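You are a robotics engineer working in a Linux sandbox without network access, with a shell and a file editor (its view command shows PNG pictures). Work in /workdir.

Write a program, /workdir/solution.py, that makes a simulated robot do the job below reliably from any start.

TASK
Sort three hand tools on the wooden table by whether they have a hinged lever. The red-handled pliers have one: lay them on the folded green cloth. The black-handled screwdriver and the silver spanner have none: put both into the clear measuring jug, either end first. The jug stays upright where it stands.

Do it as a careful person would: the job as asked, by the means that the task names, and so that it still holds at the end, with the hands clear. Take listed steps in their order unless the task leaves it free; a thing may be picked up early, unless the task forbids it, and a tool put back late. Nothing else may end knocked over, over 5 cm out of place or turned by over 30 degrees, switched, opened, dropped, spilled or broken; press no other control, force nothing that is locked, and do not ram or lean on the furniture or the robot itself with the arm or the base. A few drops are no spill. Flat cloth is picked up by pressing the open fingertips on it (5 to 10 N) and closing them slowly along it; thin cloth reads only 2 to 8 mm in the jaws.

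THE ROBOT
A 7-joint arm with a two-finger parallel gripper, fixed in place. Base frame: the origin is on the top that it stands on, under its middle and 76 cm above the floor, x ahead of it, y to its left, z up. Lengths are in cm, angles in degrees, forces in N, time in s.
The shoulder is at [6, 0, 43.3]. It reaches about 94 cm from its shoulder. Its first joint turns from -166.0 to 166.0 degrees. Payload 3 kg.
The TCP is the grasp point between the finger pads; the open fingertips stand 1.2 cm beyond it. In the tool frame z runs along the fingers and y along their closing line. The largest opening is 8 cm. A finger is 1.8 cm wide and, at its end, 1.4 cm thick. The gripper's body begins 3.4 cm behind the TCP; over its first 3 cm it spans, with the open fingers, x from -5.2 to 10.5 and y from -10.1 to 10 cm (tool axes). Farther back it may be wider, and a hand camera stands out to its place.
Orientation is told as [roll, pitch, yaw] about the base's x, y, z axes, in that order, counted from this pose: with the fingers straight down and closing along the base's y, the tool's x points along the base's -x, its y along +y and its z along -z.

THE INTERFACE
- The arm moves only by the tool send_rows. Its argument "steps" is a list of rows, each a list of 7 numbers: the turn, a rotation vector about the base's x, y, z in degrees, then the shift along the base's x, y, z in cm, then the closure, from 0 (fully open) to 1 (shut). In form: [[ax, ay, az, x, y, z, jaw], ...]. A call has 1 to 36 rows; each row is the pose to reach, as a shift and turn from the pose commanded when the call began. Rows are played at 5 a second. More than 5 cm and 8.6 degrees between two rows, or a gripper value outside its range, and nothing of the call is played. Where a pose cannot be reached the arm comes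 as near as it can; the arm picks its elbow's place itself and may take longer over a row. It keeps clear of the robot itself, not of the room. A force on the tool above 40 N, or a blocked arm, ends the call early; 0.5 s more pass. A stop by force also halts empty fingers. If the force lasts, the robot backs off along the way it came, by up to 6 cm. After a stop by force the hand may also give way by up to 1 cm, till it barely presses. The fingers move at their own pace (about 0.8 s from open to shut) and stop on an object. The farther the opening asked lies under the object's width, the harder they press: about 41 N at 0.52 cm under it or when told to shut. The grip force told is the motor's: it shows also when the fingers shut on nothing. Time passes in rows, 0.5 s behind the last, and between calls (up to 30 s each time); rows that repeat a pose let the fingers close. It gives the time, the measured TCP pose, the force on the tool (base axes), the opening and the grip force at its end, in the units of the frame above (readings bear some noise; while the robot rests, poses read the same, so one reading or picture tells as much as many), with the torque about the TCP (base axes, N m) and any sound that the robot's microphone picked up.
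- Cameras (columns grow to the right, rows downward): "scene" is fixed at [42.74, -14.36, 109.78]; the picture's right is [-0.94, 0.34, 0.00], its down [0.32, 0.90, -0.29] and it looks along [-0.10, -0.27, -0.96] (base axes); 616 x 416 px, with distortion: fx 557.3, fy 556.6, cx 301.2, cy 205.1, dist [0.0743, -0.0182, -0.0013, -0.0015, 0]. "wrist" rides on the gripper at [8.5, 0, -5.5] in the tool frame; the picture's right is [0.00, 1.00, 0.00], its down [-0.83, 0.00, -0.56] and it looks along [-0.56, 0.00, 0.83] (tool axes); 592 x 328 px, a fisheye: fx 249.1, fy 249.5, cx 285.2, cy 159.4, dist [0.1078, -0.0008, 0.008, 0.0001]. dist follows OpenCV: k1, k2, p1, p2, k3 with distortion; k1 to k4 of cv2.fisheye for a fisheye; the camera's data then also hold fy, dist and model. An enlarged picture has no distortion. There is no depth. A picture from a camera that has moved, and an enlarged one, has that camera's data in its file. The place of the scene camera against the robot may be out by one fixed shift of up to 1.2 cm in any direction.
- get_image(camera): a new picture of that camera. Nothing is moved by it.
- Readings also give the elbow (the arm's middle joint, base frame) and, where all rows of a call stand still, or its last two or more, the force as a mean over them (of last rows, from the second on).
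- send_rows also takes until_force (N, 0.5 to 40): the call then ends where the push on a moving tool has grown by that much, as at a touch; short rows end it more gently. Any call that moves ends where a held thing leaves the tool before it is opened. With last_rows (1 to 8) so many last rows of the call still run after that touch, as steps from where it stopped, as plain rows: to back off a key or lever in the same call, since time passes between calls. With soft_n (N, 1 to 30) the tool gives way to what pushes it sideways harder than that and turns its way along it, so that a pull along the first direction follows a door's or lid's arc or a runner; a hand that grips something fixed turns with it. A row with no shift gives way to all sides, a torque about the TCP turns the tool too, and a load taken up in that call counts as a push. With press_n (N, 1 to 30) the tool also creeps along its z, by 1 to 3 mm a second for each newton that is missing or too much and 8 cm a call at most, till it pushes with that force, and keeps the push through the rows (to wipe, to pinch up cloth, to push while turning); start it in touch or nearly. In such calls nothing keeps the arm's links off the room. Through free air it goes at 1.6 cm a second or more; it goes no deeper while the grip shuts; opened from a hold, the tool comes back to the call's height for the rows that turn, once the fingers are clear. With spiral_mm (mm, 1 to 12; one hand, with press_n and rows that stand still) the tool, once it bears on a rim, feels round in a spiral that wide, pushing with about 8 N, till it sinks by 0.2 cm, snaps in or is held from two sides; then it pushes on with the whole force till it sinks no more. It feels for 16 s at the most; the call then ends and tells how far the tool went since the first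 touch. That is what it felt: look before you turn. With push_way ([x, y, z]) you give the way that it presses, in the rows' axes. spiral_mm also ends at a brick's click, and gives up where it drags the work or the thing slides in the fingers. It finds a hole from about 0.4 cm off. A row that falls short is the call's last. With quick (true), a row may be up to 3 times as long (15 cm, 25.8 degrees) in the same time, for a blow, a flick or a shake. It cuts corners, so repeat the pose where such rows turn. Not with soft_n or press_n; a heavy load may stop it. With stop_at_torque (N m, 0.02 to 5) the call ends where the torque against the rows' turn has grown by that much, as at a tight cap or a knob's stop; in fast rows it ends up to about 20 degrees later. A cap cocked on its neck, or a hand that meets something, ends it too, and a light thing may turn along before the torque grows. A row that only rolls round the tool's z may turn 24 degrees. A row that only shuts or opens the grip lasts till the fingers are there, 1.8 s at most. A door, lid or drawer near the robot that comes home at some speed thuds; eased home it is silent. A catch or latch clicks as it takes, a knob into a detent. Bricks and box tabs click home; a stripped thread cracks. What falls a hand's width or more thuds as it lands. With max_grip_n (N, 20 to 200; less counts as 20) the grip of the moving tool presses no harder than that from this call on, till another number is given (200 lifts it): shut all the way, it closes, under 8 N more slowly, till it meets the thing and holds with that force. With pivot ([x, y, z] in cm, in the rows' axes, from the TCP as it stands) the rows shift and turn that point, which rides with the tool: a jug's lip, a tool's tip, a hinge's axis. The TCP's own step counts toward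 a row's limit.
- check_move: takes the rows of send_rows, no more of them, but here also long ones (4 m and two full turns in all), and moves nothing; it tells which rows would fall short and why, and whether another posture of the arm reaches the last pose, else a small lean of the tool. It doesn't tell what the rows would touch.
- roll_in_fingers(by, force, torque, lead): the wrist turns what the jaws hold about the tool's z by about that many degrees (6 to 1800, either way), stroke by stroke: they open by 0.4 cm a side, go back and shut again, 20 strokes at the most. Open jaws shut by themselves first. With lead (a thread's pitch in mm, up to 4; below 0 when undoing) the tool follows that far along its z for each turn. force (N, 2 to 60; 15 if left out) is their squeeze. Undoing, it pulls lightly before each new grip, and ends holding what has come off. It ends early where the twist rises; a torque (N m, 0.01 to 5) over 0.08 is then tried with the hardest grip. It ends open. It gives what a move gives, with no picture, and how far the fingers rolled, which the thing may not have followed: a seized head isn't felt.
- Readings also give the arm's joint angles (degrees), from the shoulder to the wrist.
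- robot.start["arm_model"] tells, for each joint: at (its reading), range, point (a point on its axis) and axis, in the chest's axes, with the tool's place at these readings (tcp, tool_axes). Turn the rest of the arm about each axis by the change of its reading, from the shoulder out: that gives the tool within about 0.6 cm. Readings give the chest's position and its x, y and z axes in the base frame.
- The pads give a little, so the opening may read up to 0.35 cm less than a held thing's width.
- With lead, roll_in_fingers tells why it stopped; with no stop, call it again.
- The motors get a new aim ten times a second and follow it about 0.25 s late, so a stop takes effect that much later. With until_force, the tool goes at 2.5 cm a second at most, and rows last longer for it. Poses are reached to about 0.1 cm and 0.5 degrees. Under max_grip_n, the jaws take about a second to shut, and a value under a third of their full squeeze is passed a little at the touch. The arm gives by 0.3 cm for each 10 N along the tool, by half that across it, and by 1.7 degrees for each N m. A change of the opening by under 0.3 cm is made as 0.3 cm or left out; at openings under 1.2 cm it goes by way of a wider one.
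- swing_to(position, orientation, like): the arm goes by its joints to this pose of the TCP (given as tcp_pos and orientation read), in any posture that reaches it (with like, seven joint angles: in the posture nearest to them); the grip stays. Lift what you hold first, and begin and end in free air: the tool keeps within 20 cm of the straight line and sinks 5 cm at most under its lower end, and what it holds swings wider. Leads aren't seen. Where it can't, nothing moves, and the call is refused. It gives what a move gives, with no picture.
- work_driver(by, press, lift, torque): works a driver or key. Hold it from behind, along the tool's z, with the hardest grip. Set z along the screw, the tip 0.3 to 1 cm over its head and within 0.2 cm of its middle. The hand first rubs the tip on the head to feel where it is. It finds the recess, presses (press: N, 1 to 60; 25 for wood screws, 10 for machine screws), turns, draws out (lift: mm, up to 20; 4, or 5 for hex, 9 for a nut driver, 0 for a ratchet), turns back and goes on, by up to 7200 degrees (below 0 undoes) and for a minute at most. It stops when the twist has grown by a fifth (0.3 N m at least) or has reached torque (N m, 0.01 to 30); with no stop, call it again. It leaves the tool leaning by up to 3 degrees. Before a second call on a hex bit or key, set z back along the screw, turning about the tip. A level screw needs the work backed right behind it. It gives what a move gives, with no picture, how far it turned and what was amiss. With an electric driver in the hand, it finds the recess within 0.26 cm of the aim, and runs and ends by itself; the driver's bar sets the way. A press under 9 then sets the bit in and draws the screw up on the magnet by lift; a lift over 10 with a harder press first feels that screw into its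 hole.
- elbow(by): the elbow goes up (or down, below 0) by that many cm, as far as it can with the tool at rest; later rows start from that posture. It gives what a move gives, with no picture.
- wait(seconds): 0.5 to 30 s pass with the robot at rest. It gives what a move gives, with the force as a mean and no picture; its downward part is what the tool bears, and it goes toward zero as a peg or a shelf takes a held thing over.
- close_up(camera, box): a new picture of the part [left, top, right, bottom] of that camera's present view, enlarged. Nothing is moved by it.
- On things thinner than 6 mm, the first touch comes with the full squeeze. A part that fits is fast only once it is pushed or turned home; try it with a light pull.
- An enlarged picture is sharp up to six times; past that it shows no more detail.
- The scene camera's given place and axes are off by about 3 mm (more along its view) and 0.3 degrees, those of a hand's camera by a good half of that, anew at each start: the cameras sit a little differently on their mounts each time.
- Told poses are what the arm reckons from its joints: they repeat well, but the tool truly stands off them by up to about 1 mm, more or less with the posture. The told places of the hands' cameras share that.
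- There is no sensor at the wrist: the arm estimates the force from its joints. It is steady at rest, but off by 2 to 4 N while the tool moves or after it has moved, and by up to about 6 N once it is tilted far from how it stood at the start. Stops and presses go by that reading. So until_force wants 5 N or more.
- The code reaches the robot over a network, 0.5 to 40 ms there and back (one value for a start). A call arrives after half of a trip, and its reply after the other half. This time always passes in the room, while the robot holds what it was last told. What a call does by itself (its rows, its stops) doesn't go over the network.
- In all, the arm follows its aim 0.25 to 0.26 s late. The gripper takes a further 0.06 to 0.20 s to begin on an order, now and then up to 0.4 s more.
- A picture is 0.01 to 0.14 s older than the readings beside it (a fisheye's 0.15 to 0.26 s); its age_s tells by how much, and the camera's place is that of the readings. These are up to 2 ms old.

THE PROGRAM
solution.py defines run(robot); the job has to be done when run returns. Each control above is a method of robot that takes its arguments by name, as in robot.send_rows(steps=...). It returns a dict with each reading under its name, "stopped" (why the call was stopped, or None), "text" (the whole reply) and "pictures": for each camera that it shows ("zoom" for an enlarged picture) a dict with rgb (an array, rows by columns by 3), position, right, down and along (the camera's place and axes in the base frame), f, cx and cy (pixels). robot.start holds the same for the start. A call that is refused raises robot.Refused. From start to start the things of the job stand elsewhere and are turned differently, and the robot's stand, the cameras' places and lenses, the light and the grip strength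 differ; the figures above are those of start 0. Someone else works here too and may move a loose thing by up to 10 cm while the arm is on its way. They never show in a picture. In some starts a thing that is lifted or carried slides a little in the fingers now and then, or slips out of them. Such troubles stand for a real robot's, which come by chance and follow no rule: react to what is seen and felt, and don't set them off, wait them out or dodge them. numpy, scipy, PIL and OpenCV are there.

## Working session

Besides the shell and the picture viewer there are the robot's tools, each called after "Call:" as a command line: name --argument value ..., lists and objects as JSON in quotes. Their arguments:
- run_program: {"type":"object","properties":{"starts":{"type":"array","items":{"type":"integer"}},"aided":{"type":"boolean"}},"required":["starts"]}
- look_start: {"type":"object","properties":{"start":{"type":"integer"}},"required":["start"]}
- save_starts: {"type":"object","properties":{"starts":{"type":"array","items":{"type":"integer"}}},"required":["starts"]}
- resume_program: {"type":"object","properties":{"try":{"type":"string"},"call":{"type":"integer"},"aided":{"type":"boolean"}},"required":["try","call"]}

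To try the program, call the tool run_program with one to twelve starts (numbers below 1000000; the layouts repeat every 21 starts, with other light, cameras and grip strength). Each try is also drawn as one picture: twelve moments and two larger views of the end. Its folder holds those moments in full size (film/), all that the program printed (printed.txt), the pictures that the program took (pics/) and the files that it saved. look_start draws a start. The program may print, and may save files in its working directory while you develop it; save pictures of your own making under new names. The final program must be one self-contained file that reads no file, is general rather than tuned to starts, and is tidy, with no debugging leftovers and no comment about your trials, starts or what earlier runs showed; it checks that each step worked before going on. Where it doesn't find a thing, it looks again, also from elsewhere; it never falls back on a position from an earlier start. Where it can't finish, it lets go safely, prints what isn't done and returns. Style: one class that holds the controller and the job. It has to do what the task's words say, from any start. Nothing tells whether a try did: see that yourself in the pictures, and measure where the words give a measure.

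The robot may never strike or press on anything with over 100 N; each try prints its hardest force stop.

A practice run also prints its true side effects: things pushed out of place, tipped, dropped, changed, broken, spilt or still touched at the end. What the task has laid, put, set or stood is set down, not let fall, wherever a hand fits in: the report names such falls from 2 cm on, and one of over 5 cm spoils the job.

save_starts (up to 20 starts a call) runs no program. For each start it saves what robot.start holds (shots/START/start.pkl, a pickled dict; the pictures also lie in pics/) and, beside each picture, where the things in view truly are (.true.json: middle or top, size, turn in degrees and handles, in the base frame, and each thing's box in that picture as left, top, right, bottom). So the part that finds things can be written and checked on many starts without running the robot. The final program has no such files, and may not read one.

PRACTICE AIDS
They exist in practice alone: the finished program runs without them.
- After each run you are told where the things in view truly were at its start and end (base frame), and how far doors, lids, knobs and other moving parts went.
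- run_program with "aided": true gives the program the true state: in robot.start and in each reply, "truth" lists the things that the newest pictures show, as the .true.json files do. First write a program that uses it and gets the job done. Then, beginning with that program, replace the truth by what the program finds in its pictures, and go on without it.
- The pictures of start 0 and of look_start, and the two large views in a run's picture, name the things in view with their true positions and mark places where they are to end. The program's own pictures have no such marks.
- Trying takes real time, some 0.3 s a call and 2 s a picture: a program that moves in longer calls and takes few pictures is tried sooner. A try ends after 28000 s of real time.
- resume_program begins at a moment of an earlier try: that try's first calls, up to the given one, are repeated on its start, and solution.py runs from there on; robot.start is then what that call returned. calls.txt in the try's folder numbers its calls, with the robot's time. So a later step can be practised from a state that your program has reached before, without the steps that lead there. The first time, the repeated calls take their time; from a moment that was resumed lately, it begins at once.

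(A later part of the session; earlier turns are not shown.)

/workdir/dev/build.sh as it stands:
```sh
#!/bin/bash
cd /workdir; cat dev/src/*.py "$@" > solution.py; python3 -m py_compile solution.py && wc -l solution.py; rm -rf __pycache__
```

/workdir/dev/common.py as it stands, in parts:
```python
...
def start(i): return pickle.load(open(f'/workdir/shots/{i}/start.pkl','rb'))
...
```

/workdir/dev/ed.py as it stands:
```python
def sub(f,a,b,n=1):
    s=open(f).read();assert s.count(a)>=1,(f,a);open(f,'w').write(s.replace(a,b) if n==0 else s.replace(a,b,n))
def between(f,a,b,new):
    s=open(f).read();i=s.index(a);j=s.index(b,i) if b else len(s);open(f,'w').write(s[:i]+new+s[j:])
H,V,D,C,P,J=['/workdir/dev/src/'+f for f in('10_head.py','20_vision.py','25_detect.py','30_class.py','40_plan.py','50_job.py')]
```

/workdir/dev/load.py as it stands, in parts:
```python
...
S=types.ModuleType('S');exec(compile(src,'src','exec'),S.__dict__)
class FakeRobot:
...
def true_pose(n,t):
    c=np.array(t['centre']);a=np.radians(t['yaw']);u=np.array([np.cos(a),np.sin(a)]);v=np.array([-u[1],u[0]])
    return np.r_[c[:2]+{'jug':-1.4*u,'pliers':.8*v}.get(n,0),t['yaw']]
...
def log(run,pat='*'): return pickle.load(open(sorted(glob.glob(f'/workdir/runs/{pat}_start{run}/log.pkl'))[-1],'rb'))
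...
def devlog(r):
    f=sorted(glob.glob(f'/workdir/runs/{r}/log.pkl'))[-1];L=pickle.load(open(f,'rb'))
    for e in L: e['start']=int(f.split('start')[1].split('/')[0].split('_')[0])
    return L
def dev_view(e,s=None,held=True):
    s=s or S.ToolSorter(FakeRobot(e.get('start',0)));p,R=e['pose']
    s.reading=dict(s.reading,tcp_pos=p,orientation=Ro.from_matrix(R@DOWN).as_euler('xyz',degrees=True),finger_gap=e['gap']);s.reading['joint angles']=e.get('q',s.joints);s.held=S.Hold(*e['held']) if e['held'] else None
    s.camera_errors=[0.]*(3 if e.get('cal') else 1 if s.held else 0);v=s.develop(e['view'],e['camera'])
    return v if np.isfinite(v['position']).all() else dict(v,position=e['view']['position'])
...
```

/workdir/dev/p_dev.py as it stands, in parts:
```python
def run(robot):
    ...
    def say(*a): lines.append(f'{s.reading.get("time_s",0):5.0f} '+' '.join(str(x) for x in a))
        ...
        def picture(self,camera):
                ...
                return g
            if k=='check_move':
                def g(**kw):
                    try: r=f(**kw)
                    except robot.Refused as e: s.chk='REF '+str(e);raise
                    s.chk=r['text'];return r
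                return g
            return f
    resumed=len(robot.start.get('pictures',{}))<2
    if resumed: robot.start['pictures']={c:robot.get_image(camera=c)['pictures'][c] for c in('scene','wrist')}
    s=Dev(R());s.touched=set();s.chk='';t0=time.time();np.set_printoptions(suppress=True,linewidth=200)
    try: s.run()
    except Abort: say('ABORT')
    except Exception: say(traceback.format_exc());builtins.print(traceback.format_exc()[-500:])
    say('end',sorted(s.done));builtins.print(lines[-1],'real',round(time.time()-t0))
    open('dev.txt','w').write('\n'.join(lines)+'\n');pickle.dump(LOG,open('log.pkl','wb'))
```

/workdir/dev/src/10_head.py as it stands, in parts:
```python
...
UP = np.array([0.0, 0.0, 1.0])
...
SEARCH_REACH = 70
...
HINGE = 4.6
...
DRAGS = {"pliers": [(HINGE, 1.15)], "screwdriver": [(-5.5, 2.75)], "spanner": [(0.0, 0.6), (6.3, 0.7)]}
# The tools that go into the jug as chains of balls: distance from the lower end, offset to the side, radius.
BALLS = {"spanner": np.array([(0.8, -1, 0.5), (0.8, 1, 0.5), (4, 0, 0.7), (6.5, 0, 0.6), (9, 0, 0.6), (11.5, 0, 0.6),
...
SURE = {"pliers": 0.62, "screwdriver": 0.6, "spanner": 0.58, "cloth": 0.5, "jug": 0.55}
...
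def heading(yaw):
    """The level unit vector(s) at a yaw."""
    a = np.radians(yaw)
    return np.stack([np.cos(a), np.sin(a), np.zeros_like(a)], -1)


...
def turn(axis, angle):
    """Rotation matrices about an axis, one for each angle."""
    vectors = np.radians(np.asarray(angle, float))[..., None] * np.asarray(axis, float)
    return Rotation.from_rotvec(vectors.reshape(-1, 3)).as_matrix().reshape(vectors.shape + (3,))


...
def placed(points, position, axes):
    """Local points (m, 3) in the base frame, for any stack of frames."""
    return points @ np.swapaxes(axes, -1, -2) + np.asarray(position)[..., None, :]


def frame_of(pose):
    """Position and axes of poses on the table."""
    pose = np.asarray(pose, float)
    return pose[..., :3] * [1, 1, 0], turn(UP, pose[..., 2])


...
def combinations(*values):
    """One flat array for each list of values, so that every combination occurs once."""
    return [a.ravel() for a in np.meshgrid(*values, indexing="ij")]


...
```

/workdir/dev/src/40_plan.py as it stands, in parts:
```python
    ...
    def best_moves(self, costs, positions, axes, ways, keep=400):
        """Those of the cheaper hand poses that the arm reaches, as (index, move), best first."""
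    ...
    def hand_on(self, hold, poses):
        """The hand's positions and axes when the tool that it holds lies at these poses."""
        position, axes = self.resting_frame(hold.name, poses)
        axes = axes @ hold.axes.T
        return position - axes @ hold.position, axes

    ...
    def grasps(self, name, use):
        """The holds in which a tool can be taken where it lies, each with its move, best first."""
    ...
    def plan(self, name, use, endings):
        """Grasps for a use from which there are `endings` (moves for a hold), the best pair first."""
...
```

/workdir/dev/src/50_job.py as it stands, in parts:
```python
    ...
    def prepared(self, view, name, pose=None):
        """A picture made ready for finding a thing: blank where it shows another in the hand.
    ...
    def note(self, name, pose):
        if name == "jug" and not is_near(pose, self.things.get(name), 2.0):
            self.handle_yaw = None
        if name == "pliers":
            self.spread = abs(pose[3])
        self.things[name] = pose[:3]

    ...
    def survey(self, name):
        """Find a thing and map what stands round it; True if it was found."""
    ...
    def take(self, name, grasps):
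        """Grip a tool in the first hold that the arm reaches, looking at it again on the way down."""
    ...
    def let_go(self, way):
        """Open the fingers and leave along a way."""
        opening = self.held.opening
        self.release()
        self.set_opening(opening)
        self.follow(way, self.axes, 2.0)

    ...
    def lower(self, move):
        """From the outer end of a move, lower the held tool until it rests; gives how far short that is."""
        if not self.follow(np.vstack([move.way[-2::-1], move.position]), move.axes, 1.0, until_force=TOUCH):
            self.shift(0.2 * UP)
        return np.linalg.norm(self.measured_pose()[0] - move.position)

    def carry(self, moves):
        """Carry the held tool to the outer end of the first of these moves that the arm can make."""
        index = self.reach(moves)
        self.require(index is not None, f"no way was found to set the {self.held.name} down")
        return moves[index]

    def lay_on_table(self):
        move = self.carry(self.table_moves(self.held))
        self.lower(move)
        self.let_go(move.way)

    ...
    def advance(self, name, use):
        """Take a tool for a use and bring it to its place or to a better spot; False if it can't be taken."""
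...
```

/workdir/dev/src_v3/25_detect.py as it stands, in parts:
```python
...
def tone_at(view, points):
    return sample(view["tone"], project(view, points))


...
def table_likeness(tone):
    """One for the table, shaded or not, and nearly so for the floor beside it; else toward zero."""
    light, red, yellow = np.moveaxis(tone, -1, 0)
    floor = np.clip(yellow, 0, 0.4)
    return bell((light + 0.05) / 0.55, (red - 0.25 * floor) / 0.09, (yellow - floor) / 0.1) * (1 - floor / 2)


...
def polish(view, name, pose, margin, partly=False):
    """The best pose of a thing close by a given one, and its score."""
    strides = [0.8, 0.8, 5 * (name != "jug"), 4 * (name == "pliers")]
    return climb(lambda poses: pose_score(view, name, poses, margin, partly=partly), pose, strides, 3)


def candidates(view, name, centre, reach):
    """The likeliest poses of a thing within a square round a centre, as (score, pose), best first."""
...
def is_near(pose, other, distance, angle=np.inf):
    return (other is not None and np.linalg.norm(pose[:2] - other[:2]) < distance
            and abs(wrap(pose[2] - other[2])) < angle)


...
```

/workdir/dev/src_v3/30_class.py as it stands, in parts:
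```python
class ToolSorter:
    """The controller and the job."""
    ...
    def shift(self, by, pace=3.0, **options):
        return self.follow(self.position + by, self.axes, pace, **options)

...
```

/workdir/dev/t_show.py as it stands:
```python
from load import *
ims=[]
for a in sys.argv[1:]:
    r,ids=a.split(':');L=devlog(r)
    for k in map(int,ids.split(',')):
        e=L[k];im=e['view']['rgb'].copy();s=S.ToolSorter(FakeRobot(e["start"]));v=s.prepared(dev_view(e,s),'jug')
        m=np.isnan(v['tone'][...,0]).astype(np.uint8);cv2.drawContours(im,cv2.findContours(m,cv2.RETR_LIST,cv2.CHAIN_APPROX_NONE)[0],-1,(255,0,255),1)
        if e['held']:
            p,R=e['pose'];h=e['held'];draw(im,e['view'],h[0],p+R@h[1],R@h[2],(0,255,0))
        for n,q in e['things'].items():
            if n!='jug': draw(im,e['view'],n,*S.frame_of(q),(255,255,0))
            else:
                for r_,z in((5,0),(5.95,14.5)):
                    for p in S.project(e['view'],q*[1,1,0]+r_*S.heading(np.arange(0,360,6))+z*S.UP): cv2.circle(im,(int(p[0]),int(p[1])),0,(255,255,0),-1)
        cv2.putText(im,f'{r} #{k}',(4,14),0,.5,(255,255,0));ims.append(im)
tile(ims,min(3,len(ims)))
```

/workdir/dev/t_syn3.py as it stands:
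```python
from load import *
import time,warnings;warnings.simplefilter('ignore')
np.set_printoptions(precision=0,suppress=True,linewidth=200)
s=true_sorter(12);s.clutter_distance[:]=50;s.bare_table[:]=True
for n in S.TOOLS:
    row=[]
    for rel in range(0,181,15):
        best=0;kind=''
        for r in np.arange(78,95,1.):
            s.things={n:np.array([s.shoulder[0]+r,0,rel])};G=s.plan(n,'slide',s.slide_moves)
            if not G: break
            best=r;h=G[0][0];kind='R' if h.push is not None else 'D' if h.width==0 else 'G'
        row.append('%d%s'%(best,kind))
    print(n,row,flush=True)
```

```bash
cd /workdir; cat > /tmp/e.py <<'E'
import sys; sys.path.insert(0,'/workdir/dev')
from ed import *
between(H,'DRAGS = ','# The tools that go into the jug as chains','''DRAGS = {"pliers": [(HINGE, 1.15)], "screwdriver": [(-3.5, 2.75), (-7.0, 2.7)],
         "spanner": [(0.0, 0.6), (6.3, 0.7), (-7.6, 0.85)]}
''')
sub('/workdir/dev/p_dev.py','''    try: s.run()''','''    try:
        if 'scenario' in globals(): scenario(s,say)
        s.run()''')
E
python3 /tmp/e.py; cat > dev/p_far.py <<'E'


def scenario(s,say):
    s.shift(UP*max(0.0,48-s.position[2]));view=s.picture('scene')
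    for name in SURE:
        f=candidates(view,name,s.middle,SEARCH_REACH)
        if f and f[0][0]>SURE[name]: s.note(name,f[0][1])
    s.survey('jug')
    name='spanner' if s.things['jug'][0]<76 else 'screwdriver'
    b={'spanner':-1,'screwdriver':-1}[name];out=heading(b)
    for n in('pliers','spanner'): s.survey(n)
    if name=='screwdriver':
        for use in('slide','lay aside'): s.advance('spanner',use);s.survey('spanner')
    for _ in range(3):
      try:
        s.survey(name);s.take(name,s.plan(name,'flat',s.table_moves));del s.things[name];s.shift(5*UP,1.5)
        poses=np.array([np.r_[(s.shoulder+r*out)[:2],b+y] for r in(76,74,72) for y in(90,-90)]);p,a=s.hand_on(s.held,poses)
        m=s.carry([m for _,m in s.best_moves(np.arange(6)//2*3.,p,a,p[:,None]+6*UP)]);s.lower(m);s.let_go(m.way);break
      except RuntimeError as e:
        say('scenario',e)
        if s.held: s.lay_on_table()
    s.survey(name)
    g=[(h,m) for h,m in s.grasps(name,'slide') if h.push is not None and (turn(UP,s.things[name][2])@h.push)@out>.8 and abs(m.axes[2,0])>.4 and m.axes[:,2]@out>0]
    s.take(name,g);h,s.held=s.held,None
    s.shift(out*(83.3-np.linalg.norm((s.things[name]-s.shoulder)[:2])),1.0);s.held=h;s.let_go(s.position+10*UP-5*out)
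    s.handled.clear();s.relocations.clear();say('SCENARIO set',name)
E
dev/build.sh dev/p_far.py dev/p_dev.py; cd dev; timeout 500 python3 t_syn3.py
```

```text
1797 solution.py
pliers ['90G', '90G', '89G', '87G', '86R', '85R', '84D', '85D', '85G', '87G', '88G', '89G', '89G']
spanner ['91G', '91G', '90G', '88G', '87D', '85D', '83D', '85D', '86G', '88G', '89G', '90G', '91G']
screwdriver ['91G', '91G', '90G', '88G', '87D', '86D', '84D', '83D', '86G', '88G', '90G', '91G', '91G']
```

Call:
run_program --starts '[20,16]' --aided true

```text
start 20: the program ran to its end; ended at 591 s after 417 calls; force stops 1, the hardest at 40 N; side effects: none; picture: runs/033_start20/film.png
truly, at the start (base frame, cm): pliers middle [86.1, -24.6, 0.8], turned -93.0 degrees; folded cleaning cloth middle [67.1, -52.1, 1.0], turned -178.0 degrees; cross-head screwdriver middle [44.0, -27.3, 1.4], turned 12.0 degrees; measuring jug middle [71.4, 24.4, 7.3], turned 13.0 degrees; spanner middle [65.1, 3.1, 0.4], turned -87.0 degrees; filter basket catch middle [19.1, -22.8, 16.1], turned to 0.0 degrees (shut 90.0, open 0.0); filter basket lid middle [19.8, -31.6, 16.5], turned to 10.8 degrees (shut 0.0, open 120.0); ball bearing middle [54.6, -3.5, 0.8], turned 90.0 degrees; ball bearing middle [51.0, 0.4, 0.8], turned 90.0 degrees; yellow parts tray middle [53.0, 0.0, 1.1], turned 90.0 degrees; spare wheel middle [41.5, 1.5, 0.9], turned 90.0 degrees
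truly, at the end (base frame, cm): pliers middle [66.2, -51.8, 2.8], turned -43.0 degrees; folded cleaning cloth middle [67.1, -52.0, 1.0], turned -178.0 degrees; cross-head screwdriver middle [70.0, 23.7, 8.5], turned 127.0 degrees; measuring jug middle [71.4, 24.3, 7.3], turned 13.0 degrees; spanner middle [72.4, 25.7, 8.6], turned -144.0 degrees; track link middle [56.3, -52.3, 1.4], turned to -0.0 degrees (shut 0.0, open 50.0); track link middle [54.2, -49.1, 1.4], turned to -0.0 degrees (shut 0.0, open 50.0); track link middle [56.6, -56.3, 1.4], turned to -0.0 degrees (shut 0.0, open 50.0); track link middle [50.8, -48.9, 1.4], turned to 0.0 degrees (shut 0.0, open 50.0); track link middle [56.4, -60.4, 1.4], turned to -0.0 degrees (shut 0.0, open 50.0); track link middle [48.9, -52.1, 1.4], turned to 0.0 degrees (shut 0.0, open 50.0); track link middle [47.1, -50.6, 1.4], turned to 0.0 degrees (shut 0.0, open 50.0); track link middle [56.4, -64.6, 1.4], turned to -0.0 degrees (shut 0.0, open 50.0); track link middle [48.7, -56.1, 1.4], turned to 0.0 degrees (shut 0.0, open 50.0); bagged ball bearing middle [48.5, -40.9, 0.5], turned 110.0 degrees; track link middle [47.4, -54.8, 1.4], turned to 0.0 degrees (shut 0.0, open 50.0)
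truly, parts that move: filter basket catch turns from 90 (shut) to 0 (open) degrees: 0 at the start, 0 to 0 on the way, 0 at the end; filter basket lid turns from 0 (shut) to 120 (open) degrees: 10.8 at the start, 10.8 to 10.8 on the way, 10.8 at the end; track link turns from 0 (shut) to 50 (open) degrees: -0 at the start, -0 to -0 on the way, -0 at the end; track link turns from 0 (shut) to 50 (open) degrees: -0 at the start, -0 to -0 on the way, -0 at the end; track link turns from 0 (shut) to 50 (open) degrees: -0 at the start, -0 to -0 on the way, -0 at the end; track link turns from 0 (shut) to 50 (open) degrees: 0 at the start, 0 to 0 on the way, 0 at the end; track link turns from 0 (shut) to 50 (open) degrees: -0 at the start, -0 to -0 on the way, -0 at the end; track link turns from 0 (shut) to 50 (open) degrees: 0 at the start, 0 to 0 on the way, 0 at the end
517 Starting this step afresh: the pliers slipped out of the fingers.
  591 end ['pliers', 'screwdriver', 'spanner'] real 611

start 16: the program ran to its end; ended at 223 s after 161 calls; force stops 0; side effects: none; picture: runs/033_start16/film.png
truly, at the start (base frame, cm): pliers middle [74.2, -20.4, 0.8], turned 87.0 degrees; folded cleaning cloth middle [79.2, -43.7, 1.0], turned 32.0 degrees; cross-head screwdriver middle [61.8, -18.5, 1.4], turned -103.0 degrees; measuring jug middle [82.9, 27.9, 7.3], turned -142.0 degrees; spanner middle [91.8, -8.6, 0.4], turned -169.0 degrees; filter basket catch middle [29.1, -22.8, 16.1], turned to 0.0 degrees (shut 90.0, open 0.0); filter basket lid middle [29.8, -31.5, 16.5], turned to 10.8 degrees (shut 0.0, open 120.0); filter basket middle [30.0, -31.3, 7.9], turned 90.0 degrees; dead leaf middle [36.7, -27.2, 1.1], turned 75.0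 degrees; dead leaf middle [33.3, -27.2, 1.1], turned 102.0 degrees; dead leaf middle [36.5, -34.0, 1.1], turned 110.0 degrees; dead leaf middle [33.0, -33.7, 1.1], turned 80.0 degrees; front right wheel middle [34.8, -46.6, 7.5], turned to -0.0 degrees (shut 0.0, open 360.0); spare wheel middle [51.5, 1.5, 0.9], turned 90.0 degrees; dead leaf middle [24.5, -28.4, 1.1], turned 40.0 degrees; zip bag of bearings middle [54.9, -39.0, 0.4]
truly, at the end (base frame, cm): pliers middle [74.2, -20.4, 0.8], turned 87.0 degrees; folded cleaning cloth middle [79.2, -43.7, 1.0], turned 32.0 degrees; cross-head screwdriver middle [81.8, -1.5, 1.6], turned -89.0 degrees; measuring jug middle [82.9, 27.9, 7.3], turned -142.0 degrees; spanner middle [79.4, 0.0, 0.4], turned -57.0 degrees; pan-head screw middle [65.5, 12.5, 0.9], turned 98.0 degrees; ball bearing middle [64.4, 3.6, 0.8], turned 90.0 degrees; pan-head screw middle [60.9, 12.7, 0.9], turned 80.0 degrees; red parts tray middle [63.0, 15.5, 1.1], turned 90.0 degrees; pan-head screw middle [64.9, 18.5, 0.9], turned 76.0 degrees; yellow parts tray middle [63.0, 0.0, 1.1], turned 90.0 degrees; ball bearing middle [61.0, 0.4, 0.8], turned 90.0 degrees; ball bearing middle [64.6, -3.5, 0.8], turned 90.0 degrees; pan-head screw middle [61.4, 18.7, 0.9], turned 110.0 degrees; nail brush middle [64.0, 30.0, 1.7], turned 170.0 degrees; spare wheel middle [51.5, 1.5, 0.9], turned 90.0 degrees
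truly, parts that move: filter basket catch turns from 90 (shut) to 0 (open) degrees: 0 at the start, 0 to 0 on the way, 0 at the end; filter basket lid turns from 0 (shut) to 120 (open) degrees: 10.8 at the start, 10.8 to 10.8 on the way, 10.8 at the end; front right wheel turns from 0 (shut) to 360 (open) degrees: -0 at the start, -0 to -0 on the way, -0 at the end
Traceback (most recent call last):
  File "solution.py", line 1792, in run
    if 'scenario' in globals(): scenario(s,say)
                                ~~~~~~~~^^^^^^^
  File "solution.py", line 1685, in scenario
    s.take(name,g);h,s.held=s.held,None
    ~~~~~~^^^^^^^^
  File "solution.py", line 1418, in take
    self.opening = max(hold.opening for hold, _ in grasps[:8])
                   ~~~^^^^^^^^^^^^^^^^^^^^^^^^^^^^^^^^^^^^^^^^
ValueError: max() iterable argument is empty

  223 end [] real 230
```

```bash
cd /workdir; sed -n '/SCENARIO/,$p' runs/033_start20/dev.txt | grep -v "straighten\|survey .* True\|inhand\|plan .*-> 0" | sed 's/  */ /g' | cut -c1-170 | head -40; grep -n "stopped in\|  open .* stop" runs/033_start20/dev.txt | sed 's/  */ /g' | cut -c1-200
```

```text
 139 SCENARIO set spanner
 156 spot cloth #20 0.7685364979069408 0.77 [-0.34 0.24 1.58]
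 172 spot screwdriver #23 0.8924059571783527 0.89 [0.03 0.06 0.04]
 189 spot spanner #26 0.8705736018961049 0.87 [ 0.04 -0. -0.54]
 195 plan spanner flat -> (6, 0.0)
 205 confirm spanner #29 True 0.54 0.5 [-0.09 -0.09 -0.5 ]
 212 open 0.0 gap 1.26 [82.1 -1.7 1.3] tilt 0 q [ -4. 81. 4. 48. -6. 51. -89.]
 224 lower -> 0.07
 224 release spanner [ 65. -15. -120.] z 1.3
 227 open 3.8 gap 3.77 [ 64.8 -15.3 1.3] tilt 0 q [-13. 55. -1. 104. 2. 21. -76.]
 238 spot spanner #31 0.8597996294272691 0.86 [ 0.08 0. -1.14]
 245 plan spanner upright -> (6, 0.1)
 255 confirm spanner #34 True 0.82 0.83 [ 0.01 -0.06 -1.31]
 262 open 0.0 gap 1.81 [68.9 -8.4 1.5] tilt 37 q [ 8. 67. -10. 77. -25. 60. -40.]
 275 confirm jug #35 True 0.6 0.58 [ 0.04 -0.34 0. ]
 287 lower -> 0.32
 287 release spanner [ 70.2 23.7 -54.7] z 16.7
 290 open 4.7 gap 4.62 [70.6 23.1 16.7] tilt 47 q [ -12. 64. 33. 71. 13. 73. -122.]
 303 spot jug #39 0.7736620221819196 0.77 [ 0.01 -0.22 0. ]
 309 leaning spanner #39 0.45 top [74.7 27.1 15.8] true [72.4, 25.7, 8.6]
 309 in_place spanner -> True
 309 plan screwdriver flat -> (2, 1.0)
 319 confirm screwdriver #42 True 0.88 0.56 [ 0.14 0.09 -0.44]
 326 open 0.0 gap 3.07 [ 40.2 -28. 1.6] tilt 35 q [-19. 48. -12. 120. -20. 41. -23.]
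 345 FOLLOW short stopped in row 10: the force on the tool changed by as much [ 60. -21. 2.1] goal [ 60. -21. 1.6] F [-0.8, 1.6, 1.2] ['lay_on_table', 'lower']
 347 lower -> 0.67
 347 release screwdriver [ 60. -25. -90.] z 2.3
 349 open 5.7 gap 5.74 [ 60. -21. 2.3] tilt 35 q [-27. 57. -1. 95. 40. 54. 30.]
 362 spot screwdriver #44 0.9020124572554444 0.9 [-0.12 0.01 -0.35]
 368 plan screwdriver upright -> (12, 0.5)
 380 confirm screwdriver #47 True 0.9 0.9 [-0.03 0.03 -0.08]
 387 open 0.0 gap 3.07 [ 59. -17.2 1.6] tilt 37 q [ 7. 54. -20. 112. -60. 24. -37.]
 400 check_hold -> same
 400 confirm jug #48 True 0.61 0.46 [-0.13 -0.39 0. ]
 413 lower -> 0.05
 413 release screwdriver [ 67.2 25.4 110.3] z 17.3
 415 open 5.7 gap 5.66 [68. 23.2 17.3] tilt 59 q [ -24. 61. 41. 89. 24. 59. -122.]
 428 spot jug #52 0.7383290427071708 0.74 [ 0. -0.27 0. ]
 435 leaning spanner #52 0.37 top [74.4 27.3 15.3] true [72.4, 25.7, 8.6]
 435 leaning screwdriver #52 0.93 top [73. 19.6 15.9] true [70.0, 23.7, 8.5]
19: 135 FOLLOW short stopped in row 3: the force on the tool passed its limit at [80.6 -1.3 1.5] goal [87.1 -1.4 1.6] F [-0.4, 0.9, 1.5] ['run', 'scenario', 'shift']
62: 345 FOLLOW short stopped in row 10: the force on the tool changed by as much [ 60. -21. 2.1] goal [ 60. -21. 1.6] F [-0.8, 1.6, 1.2] ['lay_on_table', 'lower']
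```

```bash
cd /workdir; python3 - <<'E'
import sys; sys.path.insert(0,'/workdir/dev')
from ed import *
F='/workdir/dev/p_far.py'
between(F,"    name='spanner' if","    for _ in range(3):","""    name='spanner' if abs(s.robot.start['pictures']['scene']['f']-F20)<.01 else 'screwdriver'
    b=-1;out=heading(b)
    for n in('pliers','spanner'): s.survey(n)
""")
sub(F,"    s.shift(out*(83.3","    s.shift(.25*UP);s.shift(out*(83.3")
import pickle
f=pickle.load(open('/workdir/shots/20/start.pkl','rb'))['pictures']['scene']['f']
sub(F,'F20',repr(float(f)))
E
dev/build.sh dev/p_far.py dev/p_dev.py
```

```text
1795 solution.py
```

Call:
run_program --starts '[20,41]' --aided true

```text
start 20: the program ran to its end; ended at 640 s after 449 calls; force stops 0; side effects: none; picture: runs/034_start20/film.png
truly, at the start (base frame, cm): pliers middle [86.1, -24.6, 0.8], turned -93.0 degrees; folded cleaning cloth middle [67.1, -52.1, 1.0], turned -178.0 degrees; cross-head screwdriver middle [44.0, -27.3, 1.4], turned 12.0 degrees; measuring jug middle [71.4, 24.4, 7.3], turned 13.0 degrees; spanner middle [65.1, 3.1, 0.4], turned -87.0 degrees; filter basket catch middle [19.1, -22.8, 16.1], turned to 0.0 degrees (shut 90.0, open 0.0); filter basket lid middle [19.8, -31.6, 16.5], turned to 10.8 degrees (shut 0.0, open 120.0); ball bearing middle [54.6, -3.5, 0.8], turned 90.0 degrees; ball bearing middle [51.0, 0.4, 0.8], turned 90.0 degrees; yellow parts tray middle [53.0, 0.0, 1.1], turned 90.0 degrees; spare wheel middle [41.5, 1.5, 0.9], turned 90.0 degrees
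truly, at the end (base frame, cm): pliers middle [66.4, -52.1, 2.8], turned -43.0 degrees; folded cleaning cloth middle [67.1, -52.1, 1.0], turned -178.0 degrees; cross-head screwdriver middle [70.2, 24.3, 8.5], turned -107.0 degrees; measuring jug middle [71.4, 24.4, 7.3], turned 13.0 degrees; spanner middle [72.4, 22.9, 8.5], turned 146.0 degrees; track link middle [56.3, -52.3, 1.4], turned to -0.0 degrees (shut 0.0, open 50.0); track link middle [54.2, -49.1, 1.4], turned to -0.0 degrees (shut 0.0, open 50.0); track link middle [56.6, -56.3, 1.4], turned to -0.0 degrees (shut 0.0, open 50.0); track link middle [50.8, -48.9, 1.4], turned to 0.0 degrees (shut 0.0, open 50.0); track link middle [56.4, -60.4, 1.4], turned to -0.0 degrees (shut 0.0, open 50.0); track link middle [48.9, -52.1, 1.4], turned to 0.0 degrees (shut 0.0, open 50.0); track link middle [47.1, -50.6, 1.4], turned to 0.0 degrees (shut 0.0, open 50.0); track link middle [56.4, -64.6, 1.4], turned to -0.0 degrees (shut 0.0, open 50.0); track link middle [48.7, -56.1, 1.4], turned to 0.0 degrees (shut 0.0, open 50.0); bagged ball bearing middle [48.5, -40.9, 0.5], turned 110.0 degrees; track link middle [47.4, -54.8, 1.4], turned to 0.0 degrees (shut 0.0, open 50.0)
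truly, parts that move: filter basket catch turns from 90 (shut) to 0 (open) degrees: 0 at the start, 0 to 0 on the way, 0 at the end; filter basket lid turns from 0 (shut) to 120 (open) degrees: 10.8 at the start, 10.8 to 10.8 on the way, 10.8 at the end; track link turns from 0 (shut) to 50 (open) degrees: -0 at the start, -0 to -0 on the way, -0 at the end; track link turns from 0 (shut) to 50 (open) degrees: -0 at the start, -0 to -0 on the way, -0 at the end; track link turns from 0 (shut) to 50 (open) degrees: -0 at the start, -0 to -0 on the way, -0 at the end; track link turns from 0 (shut) to 50 (open) degrees: 0 at the start, 0 to 0 on the way, 0 at the end; track link turns from 0 (shut) to 50 (open) degrees: -0 at the start, -0 to -0 on the way, -0 at the end; track link turns from 0 (shut) to 50 (open) degrees: 0 at the start, 0 to 0 on the way, 0 at the end
323 Starting this step afresh: the fingers did not get the spanner.
  640 end ['pliers', 'screwdriver', 'spanner'] real 665

start 41: the program ran to its end; ended at 626 s after 449 calls; force stops 0; side effects: none; picture: runs/034_start41/film.png
truly, at the start (base frame, cm): pliers middle [86.1, -24.7, 0.8], turned -93.0 degrees; folded cleaning cloth middle [67.1, -52.1, 1.0], turned -178.0 degrees; cross-head screwdriver middle [44.0, -27.3, 1.4], turned 12.0 degrees; measuring jug middle [71.4, 24.3, 7.3], turned 13.0 degrees; spanner middle [65.1, 3.1, 0.4], turned -87.0 degrees; filter basket lid middle [19.8, -31.6, 16.5], turned to 10.8 degrees (shut 0.0, open 120.0); filter basket catch middle [19.1, -22.8, 16.1], turned to 0.0 degrees (shut 90.0, open 0.0); filter basket middle [20.0, -31.3, 7.9], turned 90.0 degrees; front right wheel middle [24.8, -46.6, 7.5], turned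 to -0.0 degrees (shut 0.0, open 360.0); dead leaf middle [26.7, -27.2, 1.1], turned 75.0 degrees; zip bag of bearings middle [44.9, -39.1, 0.4]; bagged ball bearing middle [48.4, -38.4, 0.5], turned 129.0 degrees; bagged ball bearing middle [46.0, -40.1, 0.5], turned 90.0 degrees; dead leaf middle [26.5, -34.0, 1.1], turned 110.0 degrees; bagged ball bearing middle [48.4, -41.0, 0.5], turned 110.0 degrees; dead leaf middle [23.3, -27.2, 1.1], turned 102.0 degrees
truly, at the end (base frame, cm): pliers middle [66.7, -52.9, 2.8], turned -44.0 degrees; folded cleaning cloth middle [67.1, -52.1, 1.0], turned -178.0 degrees; cross-head screwdriver middle [69.9, 23.6, 8.5], turned 130.0 degrees; measuring jug middle [71.4, 24.3, 7.3], turned 13.0 degrees; spanner middle [72.6, 25.8, 8.7], turned -144.0 degrees; track link middle [56.3, -52.3, 1.4], turned to -0.0 degrees (shut 0.0, open 50.0); track link middle [54.2, -49.2, 1.4], turned to -0.0 degrees (shut 0.0, open 50.0); track link middle [56.6, -56.4, 1.4], turned to -0.0 degrees (shut 0.0, open 50.0); track link middle [50.8, -49.0, 1.4], turned to 0.0 degrees (shut 0.0, open 50.0); track link middle [56.4, -60.5, 1.4], turned to -0.0 degrees (shut 0.0, open 50.0); track link middle [48.9, -52.1, 1.4], turned to 0.0 degrees (shut 0.0, open 50.0); track link middle [56.3, -64.6, 1.4], turned to -0.0 degrees (shut 0.0, open 50.0); track link middle [47.1, -50.6, 1.4], turned to 0.0 degrees (shut 0.0, open 50.0); track link middle [48.7, -56.2, 1.4], turned to 0.0 degrees (shut 0.0, open 50.0); track link middle [47.4, -54.8, 1.4], turned to 0.0 degrees (shut 0.0, open 50.0); bagged ball bearing middle [48.4, -41.0, 0.5], turned 110.0 degrees
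truly, parts that move: filter basket lid turns from 0 (shut) to 120 (open) degrees: 10.8 at the start, 10.8 to 10.8 on the way, 10.8 at the end; filter basket catch turns from 90 (shut) to 0 (open) degrees: 0 at the start, 0 to 0 on the way, 0 at the end; front right wheel turns from 0 (shut) to 360 (open) degrees: -0 at the start, -0 to -0 on the way, -0 at the end; track link turns from 0 (shut) to 50 (open) degrees: 0 at the start, 0 to 0 on the way, 0 at the end; track link turns from 0 (shut) to 50 (open) degrees: 0 at the start, 0 to 0 on the way, 0 at the end; track link turns from 0 (shut) to 50 (open) degrees: 0 at the start, 0 to 0 on the way, 0 at the end; track link turns from 0 (shut) to 50 (open) degrees: -0 at the start, -0 to -0 on the way, -0 at the end; track link turns from 0 (shut) to 50 (open) degrees: 0 at the start, 0 to 0 on the way, 0 at the end
280 Starting this step afresh: the fingers did not get the spanner.
377 Starting this step afresh: the screwdriver did not show where it was seen before.
  626 end ['pliers', 'screwdriver', 'spanner'] real 643
```

```bash
cd /workdir; for r in 034_start20 034_start41; do echo == $r; sed -n '/SCENARIO/,$p' runs/$r/dev.txt | grep -v "straighten\|survey .* True\|inhand\|plan .*-> 0\|spot jug\|spot cloth\|leaning\|  open [1-9]" | sed 's/  */ /g' | cut -c1-150 | head -36; grep "passed its limit" runs/$r/dev.txt | cut -c1-200; done
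```

```text
== 034_start20
 145 SCENARIO set spanner
 149 TRUTH moved spanner [82.1, -1.3, 0.4] -90.0 -> [87.9, -1.4, 0.4] -91.0
 178 spot screwdriver #23 0.8790410196079927 0.88 [-0. 0.05 0. ]
 196 spot spanner #26 0.8635419853453513 0.86 [ 0.12 0.09 -0.38]
 202 plan spanner slide -> (4, 4.6)
 216 confirm spanner #29 True 0.75 0.75 [-0.37 0.1 -1.67]
 223 open 0.0 gap 0.0 [87.9 -7.3 1.9] tilt 28 q [-4. 84. -1. 52. 7. 16. -8.]
 232 release spanner [ 71.6 -5.4 -92.7] z 1.9
 234 open 0.0 gap 0.0 [ 71.5 -11.7 1.9] tilt 28 q [-18. 61. 8. 105. 4. -13. -17.]
 237 slide -> None
 237 TRUTH moved spanner [87.9, -1.4, 0.4] -91.0 -> [75.9, -6.9, 0.4] -122.0
 246 spot spanner #31 0.8265066996444592 0.83 [ 0.11 -0.08 -0.13]
 252 plan spanner flat -> (6, 0.0)
 262 confirm spanner #34 True 0.75 0.68 [-0.02 -0.19 -0.25]
 269 open 0.0 gap 1.26 [75.6 -7. 1.3] tilt 0 q [ -8. 66. 3. 78. -4. 36. -61.]
 281 FOLLOW short stopped in row 10: the force on the tool changed by as much [ 64.9 -15.3 1.6] goal [ 64.8 -15.3 1.3] F [-0.8, 2.3, 3.7] ['lay_on_tab
 282 lower -> 0.48
 282 release spanner [ 65.1 -15. -120.4] z 1.8
 296 spot spanner #36 0.8731689026999021 0.87 [ 0.09 -0.06 -0.47]
 303 plan spanner upright -> (6, 0.1)
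 313 confirm spanner #39 True 0.82 0.83 [ 0. -0.08 -0.58]
 317 FOLLOW short stopped in row 7: the force on the tool changed by as much a [68.8 -8.7 2.1] goal [68.7 -8.6 1.5] F [-0.9, -0.6, 3.7] ['<genexpr>', 
 323 PRINT Starting this step afresh: the fingers did not get the spanner.
 323 TRUTH moved spanner [64.9, -15.2, 0.4] -120.0 -> [63.7, -9.4, 0.4] -119.0
 332 spot spanner #41 0.851781741588968 0.85 [-0.05 0.03 -0.18]
 338 plan spanner upright -> (4, 0.5)
 348 confirm spanner #44 True 0.84 0.85 [-0.05 -0.1 -0.88]
 355 open 0.0 gap 1.81 [67.4 -2.7 1.5] tilt 43 q [ 10. 68. -4. 75. -31. 69. -33.]
 368 confirm jug #45 True 0.59 0.55 [ 0.08 -0.45 0. ]
 380 lower -> 0.1
 380 release spanner [70. 24. 19.1] z 16.7
 402 in_place spanner -> True
 402 plan screwdriver flat -> (4, 1.0)
 412 confirm screwdriver #52 True 0.88 0.57 [ 0.14 0.12 -0.1 ]
 419 open 0.0 gap 3.11 [ 40.2 -28. 1.6] tilt 35 q [-12. 49. -18. 121. -11. 40. -29.]
 438 lower -> 0.17
== 034_start41
 153 SCENARIO set screwdriver
 157 TRUTH moved screwdriver [82.2, -1.5, 1.4] 89.0 -> [88.1, -1.5, 1.4] 97.0
 183 spot screwdriver #23 0.6004659981509439 0.6 [-66.6 39.32 -1.57]
 191 spot screwdriver #24 0.0 0.53 [-66.6 39.32 -1.57]
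 202 spot screwdriver #26 0.8427043475356757 0.84 [ 0.13 -0. 0.27]
 209 plan spanner flat -> (6, 0.4)
 219 confirm spanner #29 True 0.39 0.4 [ 0.04 -0.12 0.33]
 226 open 0.0 gap 1.28 [65. 2.8 1.3] tilt 0 q [ -1. 53. 3. 109. -8. 18. -85.]
 238 FOLLOW short stopped in row 10: the force on the tool changed by as much [ 64.9 -15.2 1.5] goal [ 64.8 -15.3 1.3] F [-1.5, -1.3, -0.2] ['lay_on_t
 240 lower -> 0.42
 240 release spanner [ 65. -15. -120.5] z 1.7
 253 spot spanner #31 0.8598915539030422 0.86 [ 0.15 -0.33 -0.65]
 260 plan spanner upright -> (6, 0.1)
 270 confirm spanner #34 True 0.84 0.83 [ 0.03 -0.2 -0.8 ]
 274 FOLLOW short stopped in row 7: the force on the tool changed by as much a [68.8 -8.4 2. ] goal [68.8 -8.5 1.5] F [-2.2, 1.2, 1.4] ['<genexpr>', '
 280 PRINT Starting this step afresh: the fingers did not get the spanner.
 280 TRUTH moved spanner [65.1, -15.1, 0.4] -120.0 -> [65.4, -6.3, 0.4] -119.0
 289 spot spanner #36 0.8461936125738935 0.85 [ 0.04 -0.24 -0.69]
 296 spot spanner #37 0.8673533919373767 0.87 [ 0.08 -0.37 -1.02]
 302 plan spanner upright -> (2, 0.4)
 312 confirm spanner #40 True 0.85 0.78 [ 0.05 -0.23 -1.27]
 319 open 0.0 gap 1.84 [69. 0.3 1.5] tilt 31 q [ 11. 65. -6. 80. -22. 57. -37.]
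 332 confirm jug #41 True 0.56 0.51 [ 1.01 -1.26 0. ]
 344 lower -> 0.18
 344 release spanner [ 70.8 23.9 -55.6] z 16.7
 366 in_place spanner -> True
 366 plan screwdriver slide -> (3, 4.3)
 377 confirm screwdriver #48 False 0.43 0.5 [ 0.13 -0. 0.27]
 377 PRINT Starting this step afresh: the screwdriver did not show where it was seen before.
 387 spot screwdriver #50 0.8389401280022915 0.84 [ 0.19 -0.02 0.05]
 394 plan screwdriver slide -> (3, 4.3)
 406 confirm screwdriver #53 False 0.42 0.49 [ 0.19 -0.02 0.05]
 413 open 0.0 gap 0.0 [89.2 -8.2 3.9] tilt 28 q [-10. 85. 8. 47. 1. 21. -20.]
 422 release screwdriver [71.1 -1.3 97. ] z 3.9
 424 open 0.0 gap 0.0 [72.2 -8.2 3.9] tilt 28 q [-20. 59. 12. 106. -0. -11. -23.]
 427 slide -> None
```

```bash
cd /workdir; python3 dev/t_show.py 034_start41:23,24,41,48,53,42 2>&1 | tail -3
```

```text
(no output)
```

View /workdir/dev/v.png

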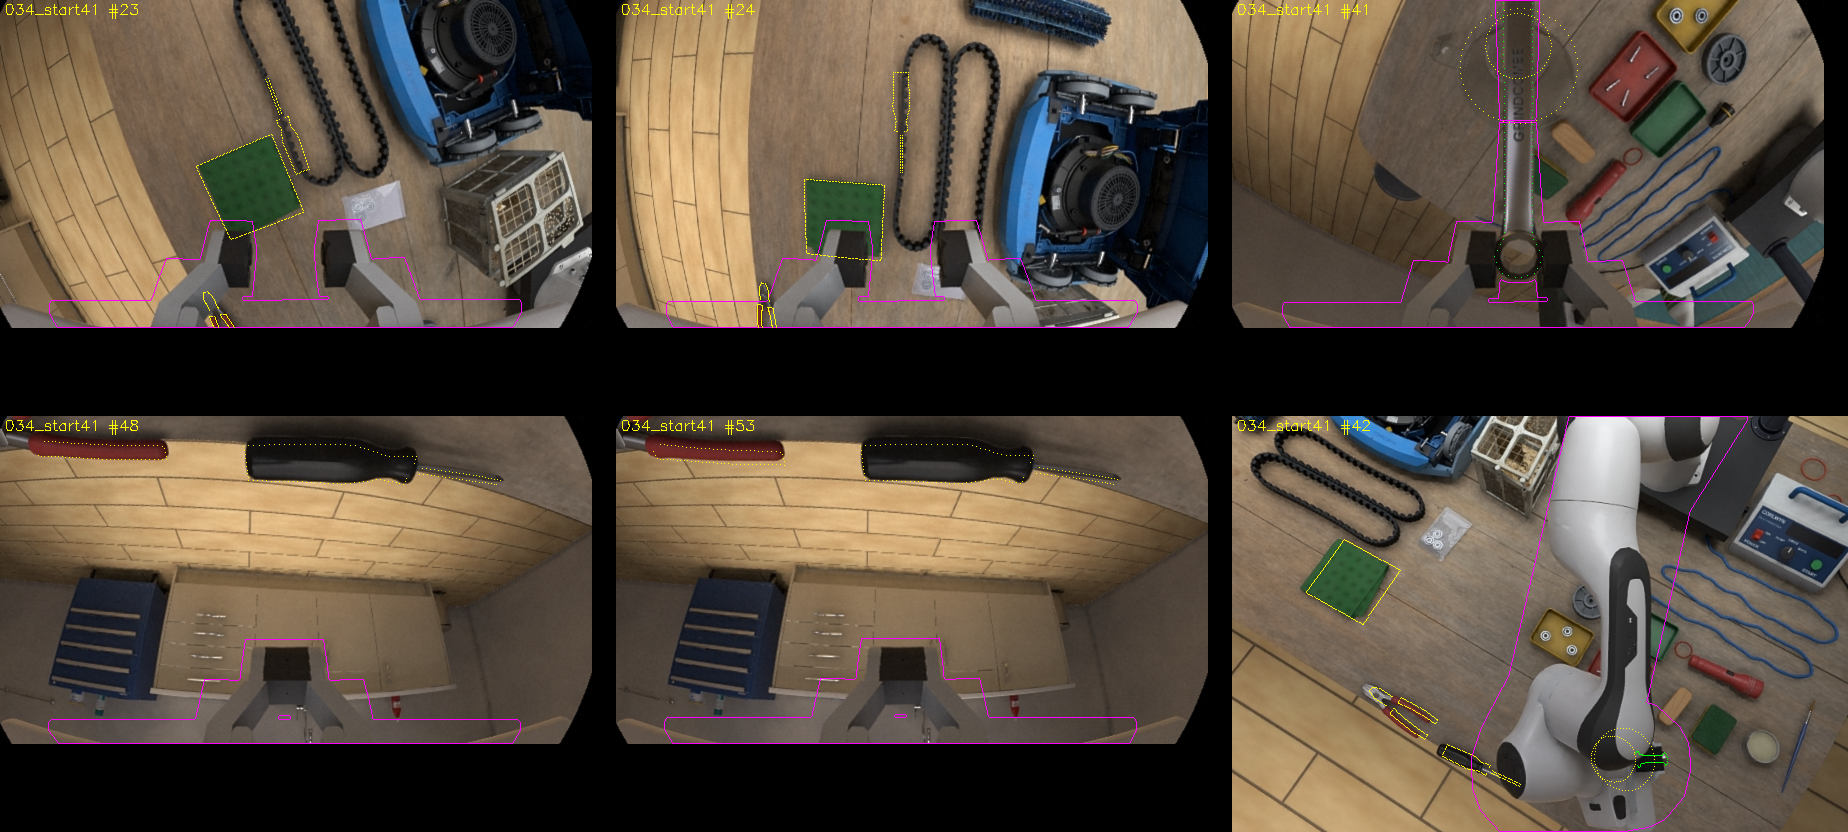

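```bash
cd /workdir; python3 - <<'E'
import glob,re,numpy as np
A=[];B=[]
for f in sorted(glob.glob('runs/0[23]*/dev.txt')):
    if f[5:8]<'025': continue
    last=None
    for l in open(f):
        m=re.search(r'(spot|confirm) jug #\d+ (\S+) .*\[(.*)\]',l)
        if m and m[2] not in('False','0.0'):
            e=np.linalg.norm(np.array(m[3].split(),float)[:2])
            if m[1]=='spot': last=e
            elif last is not None: A.append((last,e))
A=np.array(A);print(len(A),'survey',np.quantile(A[:,0],[.5,.9,1]).round(2),'near',np.quantile(A[:,1],[.5,.9,.97,1]).round(2),np.sort(A[:,1])[-6:].round(2))
E
cd dev; cat > t_sd.py <<'E'
from load import *
import glob,warnings;warnings.simplefilter('ignore')
part=int(sys.argv[1]);out=[];import time;t0=time.time()
files=[f for f in sorted(glob.glob('/workdir/runs/0[23]*/log.pkl')) if f.split('/')[-2]>='025'][part::2]
beyond=np.stack(S.combinations([-12.3,-11.3,-10.4,10.4,11.3,12.3],[-.7,0,.7],[1.0]),-1)
for f in files[::-1]:
    r=f.split('/')[-2];L=devlog(r);s=S.ToolSorter(FakeRobot(L[0]['start']));ns=0
    for k,e in enumerate(L):
        if not(e['camera']=='scene' and k<1 or 'look_for' in e['stack'] and 'in_place' not in e['stack'] or 'take' in e['stack']): continue
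        s.things=dict(e['things']);v=s.prepared(dev_view(e,s),'screwdriver')
        T=e['T'].get('screwdriver');t=true_pose('screwdriver',T) if T and T['centre'][2]<2 else None
        if 'take' in e['stack'] and (t is None or np.linalg.norm(t[:2]-e['pose'][0][:2])>14): continue
        if e['camera']=='scene': c,re=s.middle,70
        elif 'take' in e['stack']: c,re=t,14
        else: p,R=e['pose'];c=v['position']+48*R@(S.turn([0,-1,0],26.)@S.UP);re=26
        for sc,p in S.candidates(v,'screwdriver',c,re):
            if sc<.4: continue
            b=np.nan_to_num(S.table_likeness(S.tone_at(v,S.placed(beyond,*S.frame_of(p)))),nan=.8)
            near=t is not None and S.is_near(p,t,12)
            if near and not S.is_near(p,t,2,15): continue
            out.append((r,k,e['camera'],bool(near),round(float(sc),2),round(float(b[:9].mean()),2),round(float(b[9:].mean()),2),p.round(0)))
    if time.time()-t0>500: break
pickle.dump(out,open(f'/tmp/sd{part}.pkl','wb'))
E
export OMP_NUM_THREADS=1 OPENBLAS_NUM_THREADS=1; python3 t_sd.py 0 & python3 t_sd.py 1; wait; python3 - <<'E'
import pickle,numpy as np
o=pickle.load(open('/tmp/sd0.pkl','rb'))+pickle.load(open('/tmp/sd1.pkl','rb'))
T=np.array([x[4:7] for x in o if x[3]]);F=np.array([x[4:7] for x in o if not x[3]])
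print(len(T),len(F),len({x[0] for x in o}))
for n,f in(('none',lambda b:1),('min',lambda b:.4+.6*b.min(1)),('mean',lambda b:.4+.6*b.mean(1)),('max',lambda b:.4+.6*b.max(1)),('mean.5',lambda b:.5+.5*b.mean(1))):
    t=T[:,0]*f(T[:,1:]);g=F[:,0]*f(F[:,1:]);print(n,'true',np.quantile(t,[.02,.05,.1,.25,.5]).round(2),'share>.6 %.2f'%(t>.6).mean(),'false top',np.sort(g)[-8:].round(2))
for x in sorted([x for x in o if not x[3]],key=lambda x:-x[4])[:12]: print(x)
E
```

```text
76 survey [0.21 0.45 0.7 ] near [0.34 0.51 0.73 1.61] [0.52 0.55 0.67 0.74 0.78 1.61]
400 198 40
none true [0.49 0.51 0.56 0.63 0.72] share>.6 0.81 false top [0.54 0.54 0.54 0.54 0.55 0.58 0.6  0.61]
min true [0.32 0.37 0.4  0.5  0.63] share>.6 0.55 false top [0.41 0.41 0.42 0.42 0.42 0.45 0.46 0.48]
mean true [0.39 0.44 0.47 0.55 0.65] share>.6 0.64 false top [0.43 0.43 0.43 0.44 0.46 0.47 0.51 0.51]
max true [0.46 0.49 0.52 0.61 0.7 ] share>.6 0.76 false top [0.48 0.48 0.49 0.52 0.52 0.54 0.54 0.56]
mean.5 true [0.41 0.45 0.49 0.57 0.67] share>.6 0.67 false top [0.44 0.45 0.45 0.47 0.47 0.48 0.51 0.52]
('034_start41', 23, 'wrist', False, 0.61, 0.87, 0.56, array([ 57., -75.,  95.,   0.]))
('034_start41', 23, 'wrist', False, 0.6, 0.61, 0.5, array([ 57., -72.,  95.,   0.]))
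('034_start41', 23, 'wrist', False, 0.58, 0.35, 0.54, array([ 57., -69.,  94.,   0.]))
('034_start41', 23, 'wrist', False, 0.55, 0.91, 0.61, array([ 57., -62., 266.,   0.]))
('034_start41', 24, 'wrist', False, 0.54, 0.39, 0.43, array([ 57., -73., 272.,   0.]))
('033_start20', 20, 'wrist', False, 0.54, 0.8, 0.55, array([ 57., -67.,  93.,   0.]))
('033_start20', 20, 'wrist', False, 0.54, 0.99, 0.25, array([ 56., -59., 271.,   0.]))
('031_start205', 0, 'scene', False, 0.54, 0.99, 0.8, array([  2., -14., 190.,   0.]))
('034_start20', 20, 'wrist', False, 0.53, 0.64, 0.25, array([ 56., -61., 271.,   0.]))
('034_start20', 20, 'wrist', False, 0.53, 0.59, 0.68, array([ 57., -60.,  94.,   0.]))
('029_start125', 52, 'wrist', False, 0.53, 0.8, 0.32, array([ 56., -65.,  88.,   0.]))
('034_start41', 24, 'wrist', False, 0.53, 0.43, 0.96, array([ 57., -77., 272.,   0.]))
```

```bash
cd /workdir/dev; cat > t_sd2.py <<'E'
from load import *
import warnings,itertools;warnings.simplefilter('ignore')
o=pickle.load(open('/tmp/sd0.pkl','rb'))+pickle.load(open('/tmp/sd1.pkl','rb'));R=[]
xs=[-12.5,-11.5,-10.5,10.5,11.5,12.5]
beyond=np.stack(S.combinations(xs,np.arange(-1.5,1.6,.5),[1.4]),-1)
for r,g in itertools.groupby(o,lambda x:x[0]):
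    L=devlog(r);s=S.ToolSorter(FakeRobot(L[0]['start']));cache={}
    for x in g:
        e=L[x[1]];s.things=dict(e['things'])
        if x[1] not in cache: cache[x[1]]=s.prepared(dev_view(e,s),'screwdriver')
        v=cache[x[1]];p,sc=S.polish(v,'screwdriver',x[7],.6)
        l=np.nan_to_num(S.tone_at(v,S.placed(beyond,*S.frame_of(p)))[:,0]).reshape(2,3,-1).min(-1)
        R.append((x[3],sc,*np.clip(-l/.8,0,1).min(1),*np.clip(-l/.8,0,1).mean(1)))
R=np.array(R,float);T=R[R[:,0]>0,1:];F=R[R[:,0]==0,1:]
for n,f in(('none',lambda b:1),('minmin',lambda b:1-.4*b[:,:2].min(1)),('minmean',lambda b:1-.4*b[:,2:].min(1)),('minmean2',lambda b:1-.4*b[:,2:].min(1)**2),('meanmin',lambda b:1-.4*b[:,:2].mean(1)**2),('prod',lambda b:1-.4*b[:,2]*b[:,3])):
    t=T[:,0]*f(T[:,1:]);g=F[:,0]*f(F[:,1:]);print(n,'true',np.quantile(t,[.02,.05,.1,.25,.5]).round(2),'share>.6 %.2f'%(t>.6).mean(),'false top',np.sort(g)[-8:].round(2))
print(F[np.argsort(-F[:,0])[:12]].round(2))
E
python3 t_sd2.py
```

```text
none true [0.51 0.56 0.66 0.75 0.85] share>.6 0.93 false top [0.54 0.54 0.54 0.55 0.55 0.58 0.6  0.6 ]
minmin true [0.51 0.56 0.66 0.75 0.85] share>.6 0.93 false top [0.51 0.52 0.52 0.53 0.53 0.53 0.54 0.55]
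minmean true [0.49 0.56 0.65 0.75 0.84] share>.6 0.93 false top [0.51 0.51 0.51 0.51 0.52 0.52 0.53 0.55]
minmean2 true [0.51 0.56 0.66 0.75 0.85] share>.6 0.93 false top [0.51 0.51 0.52 0.53 0.53 0.53 0.54 0.55]
meanmin true [0.51 0.56 0.66 0.75 0.85] share>.6 0.93 false top [0.49 0.49 0.49 0.49 0.5  0.5  0.52 0.54]
prod true [0.5  0.56 0.66 0.75 0.85] share>.6 0.93 false top [0.51 0.51 0.51 0.51 0.52 0.53 0.54 0.55]
[[ 0.6   0.65  0.73  0.85  0.79]
 [ 0.6   0.88  0.71  0.96  0.77]
 [ 0.58  0.95  0.74  0.98  0.83]
 [ 0.55  0.45  0.83  0.79  0.85]
 [ 0.55 -0.    1.    0.    1.  ]
 [ 0.54  0.18  0.07  0.2   0.09]
 [ 0.54  0.01  1.    0.23  1.  ]
 [ 0.54  0.97  0.82  0.99  0.94]
 [ 0.54  0.16  1.    0.66  1.  ]
 [ 0.53  1.    0.08  1.    0.11]
 [ 0.53 -0.    0.36  0.    0.37]
 [ 0.53  0.86  0.    0.92  0.5 ]]
```

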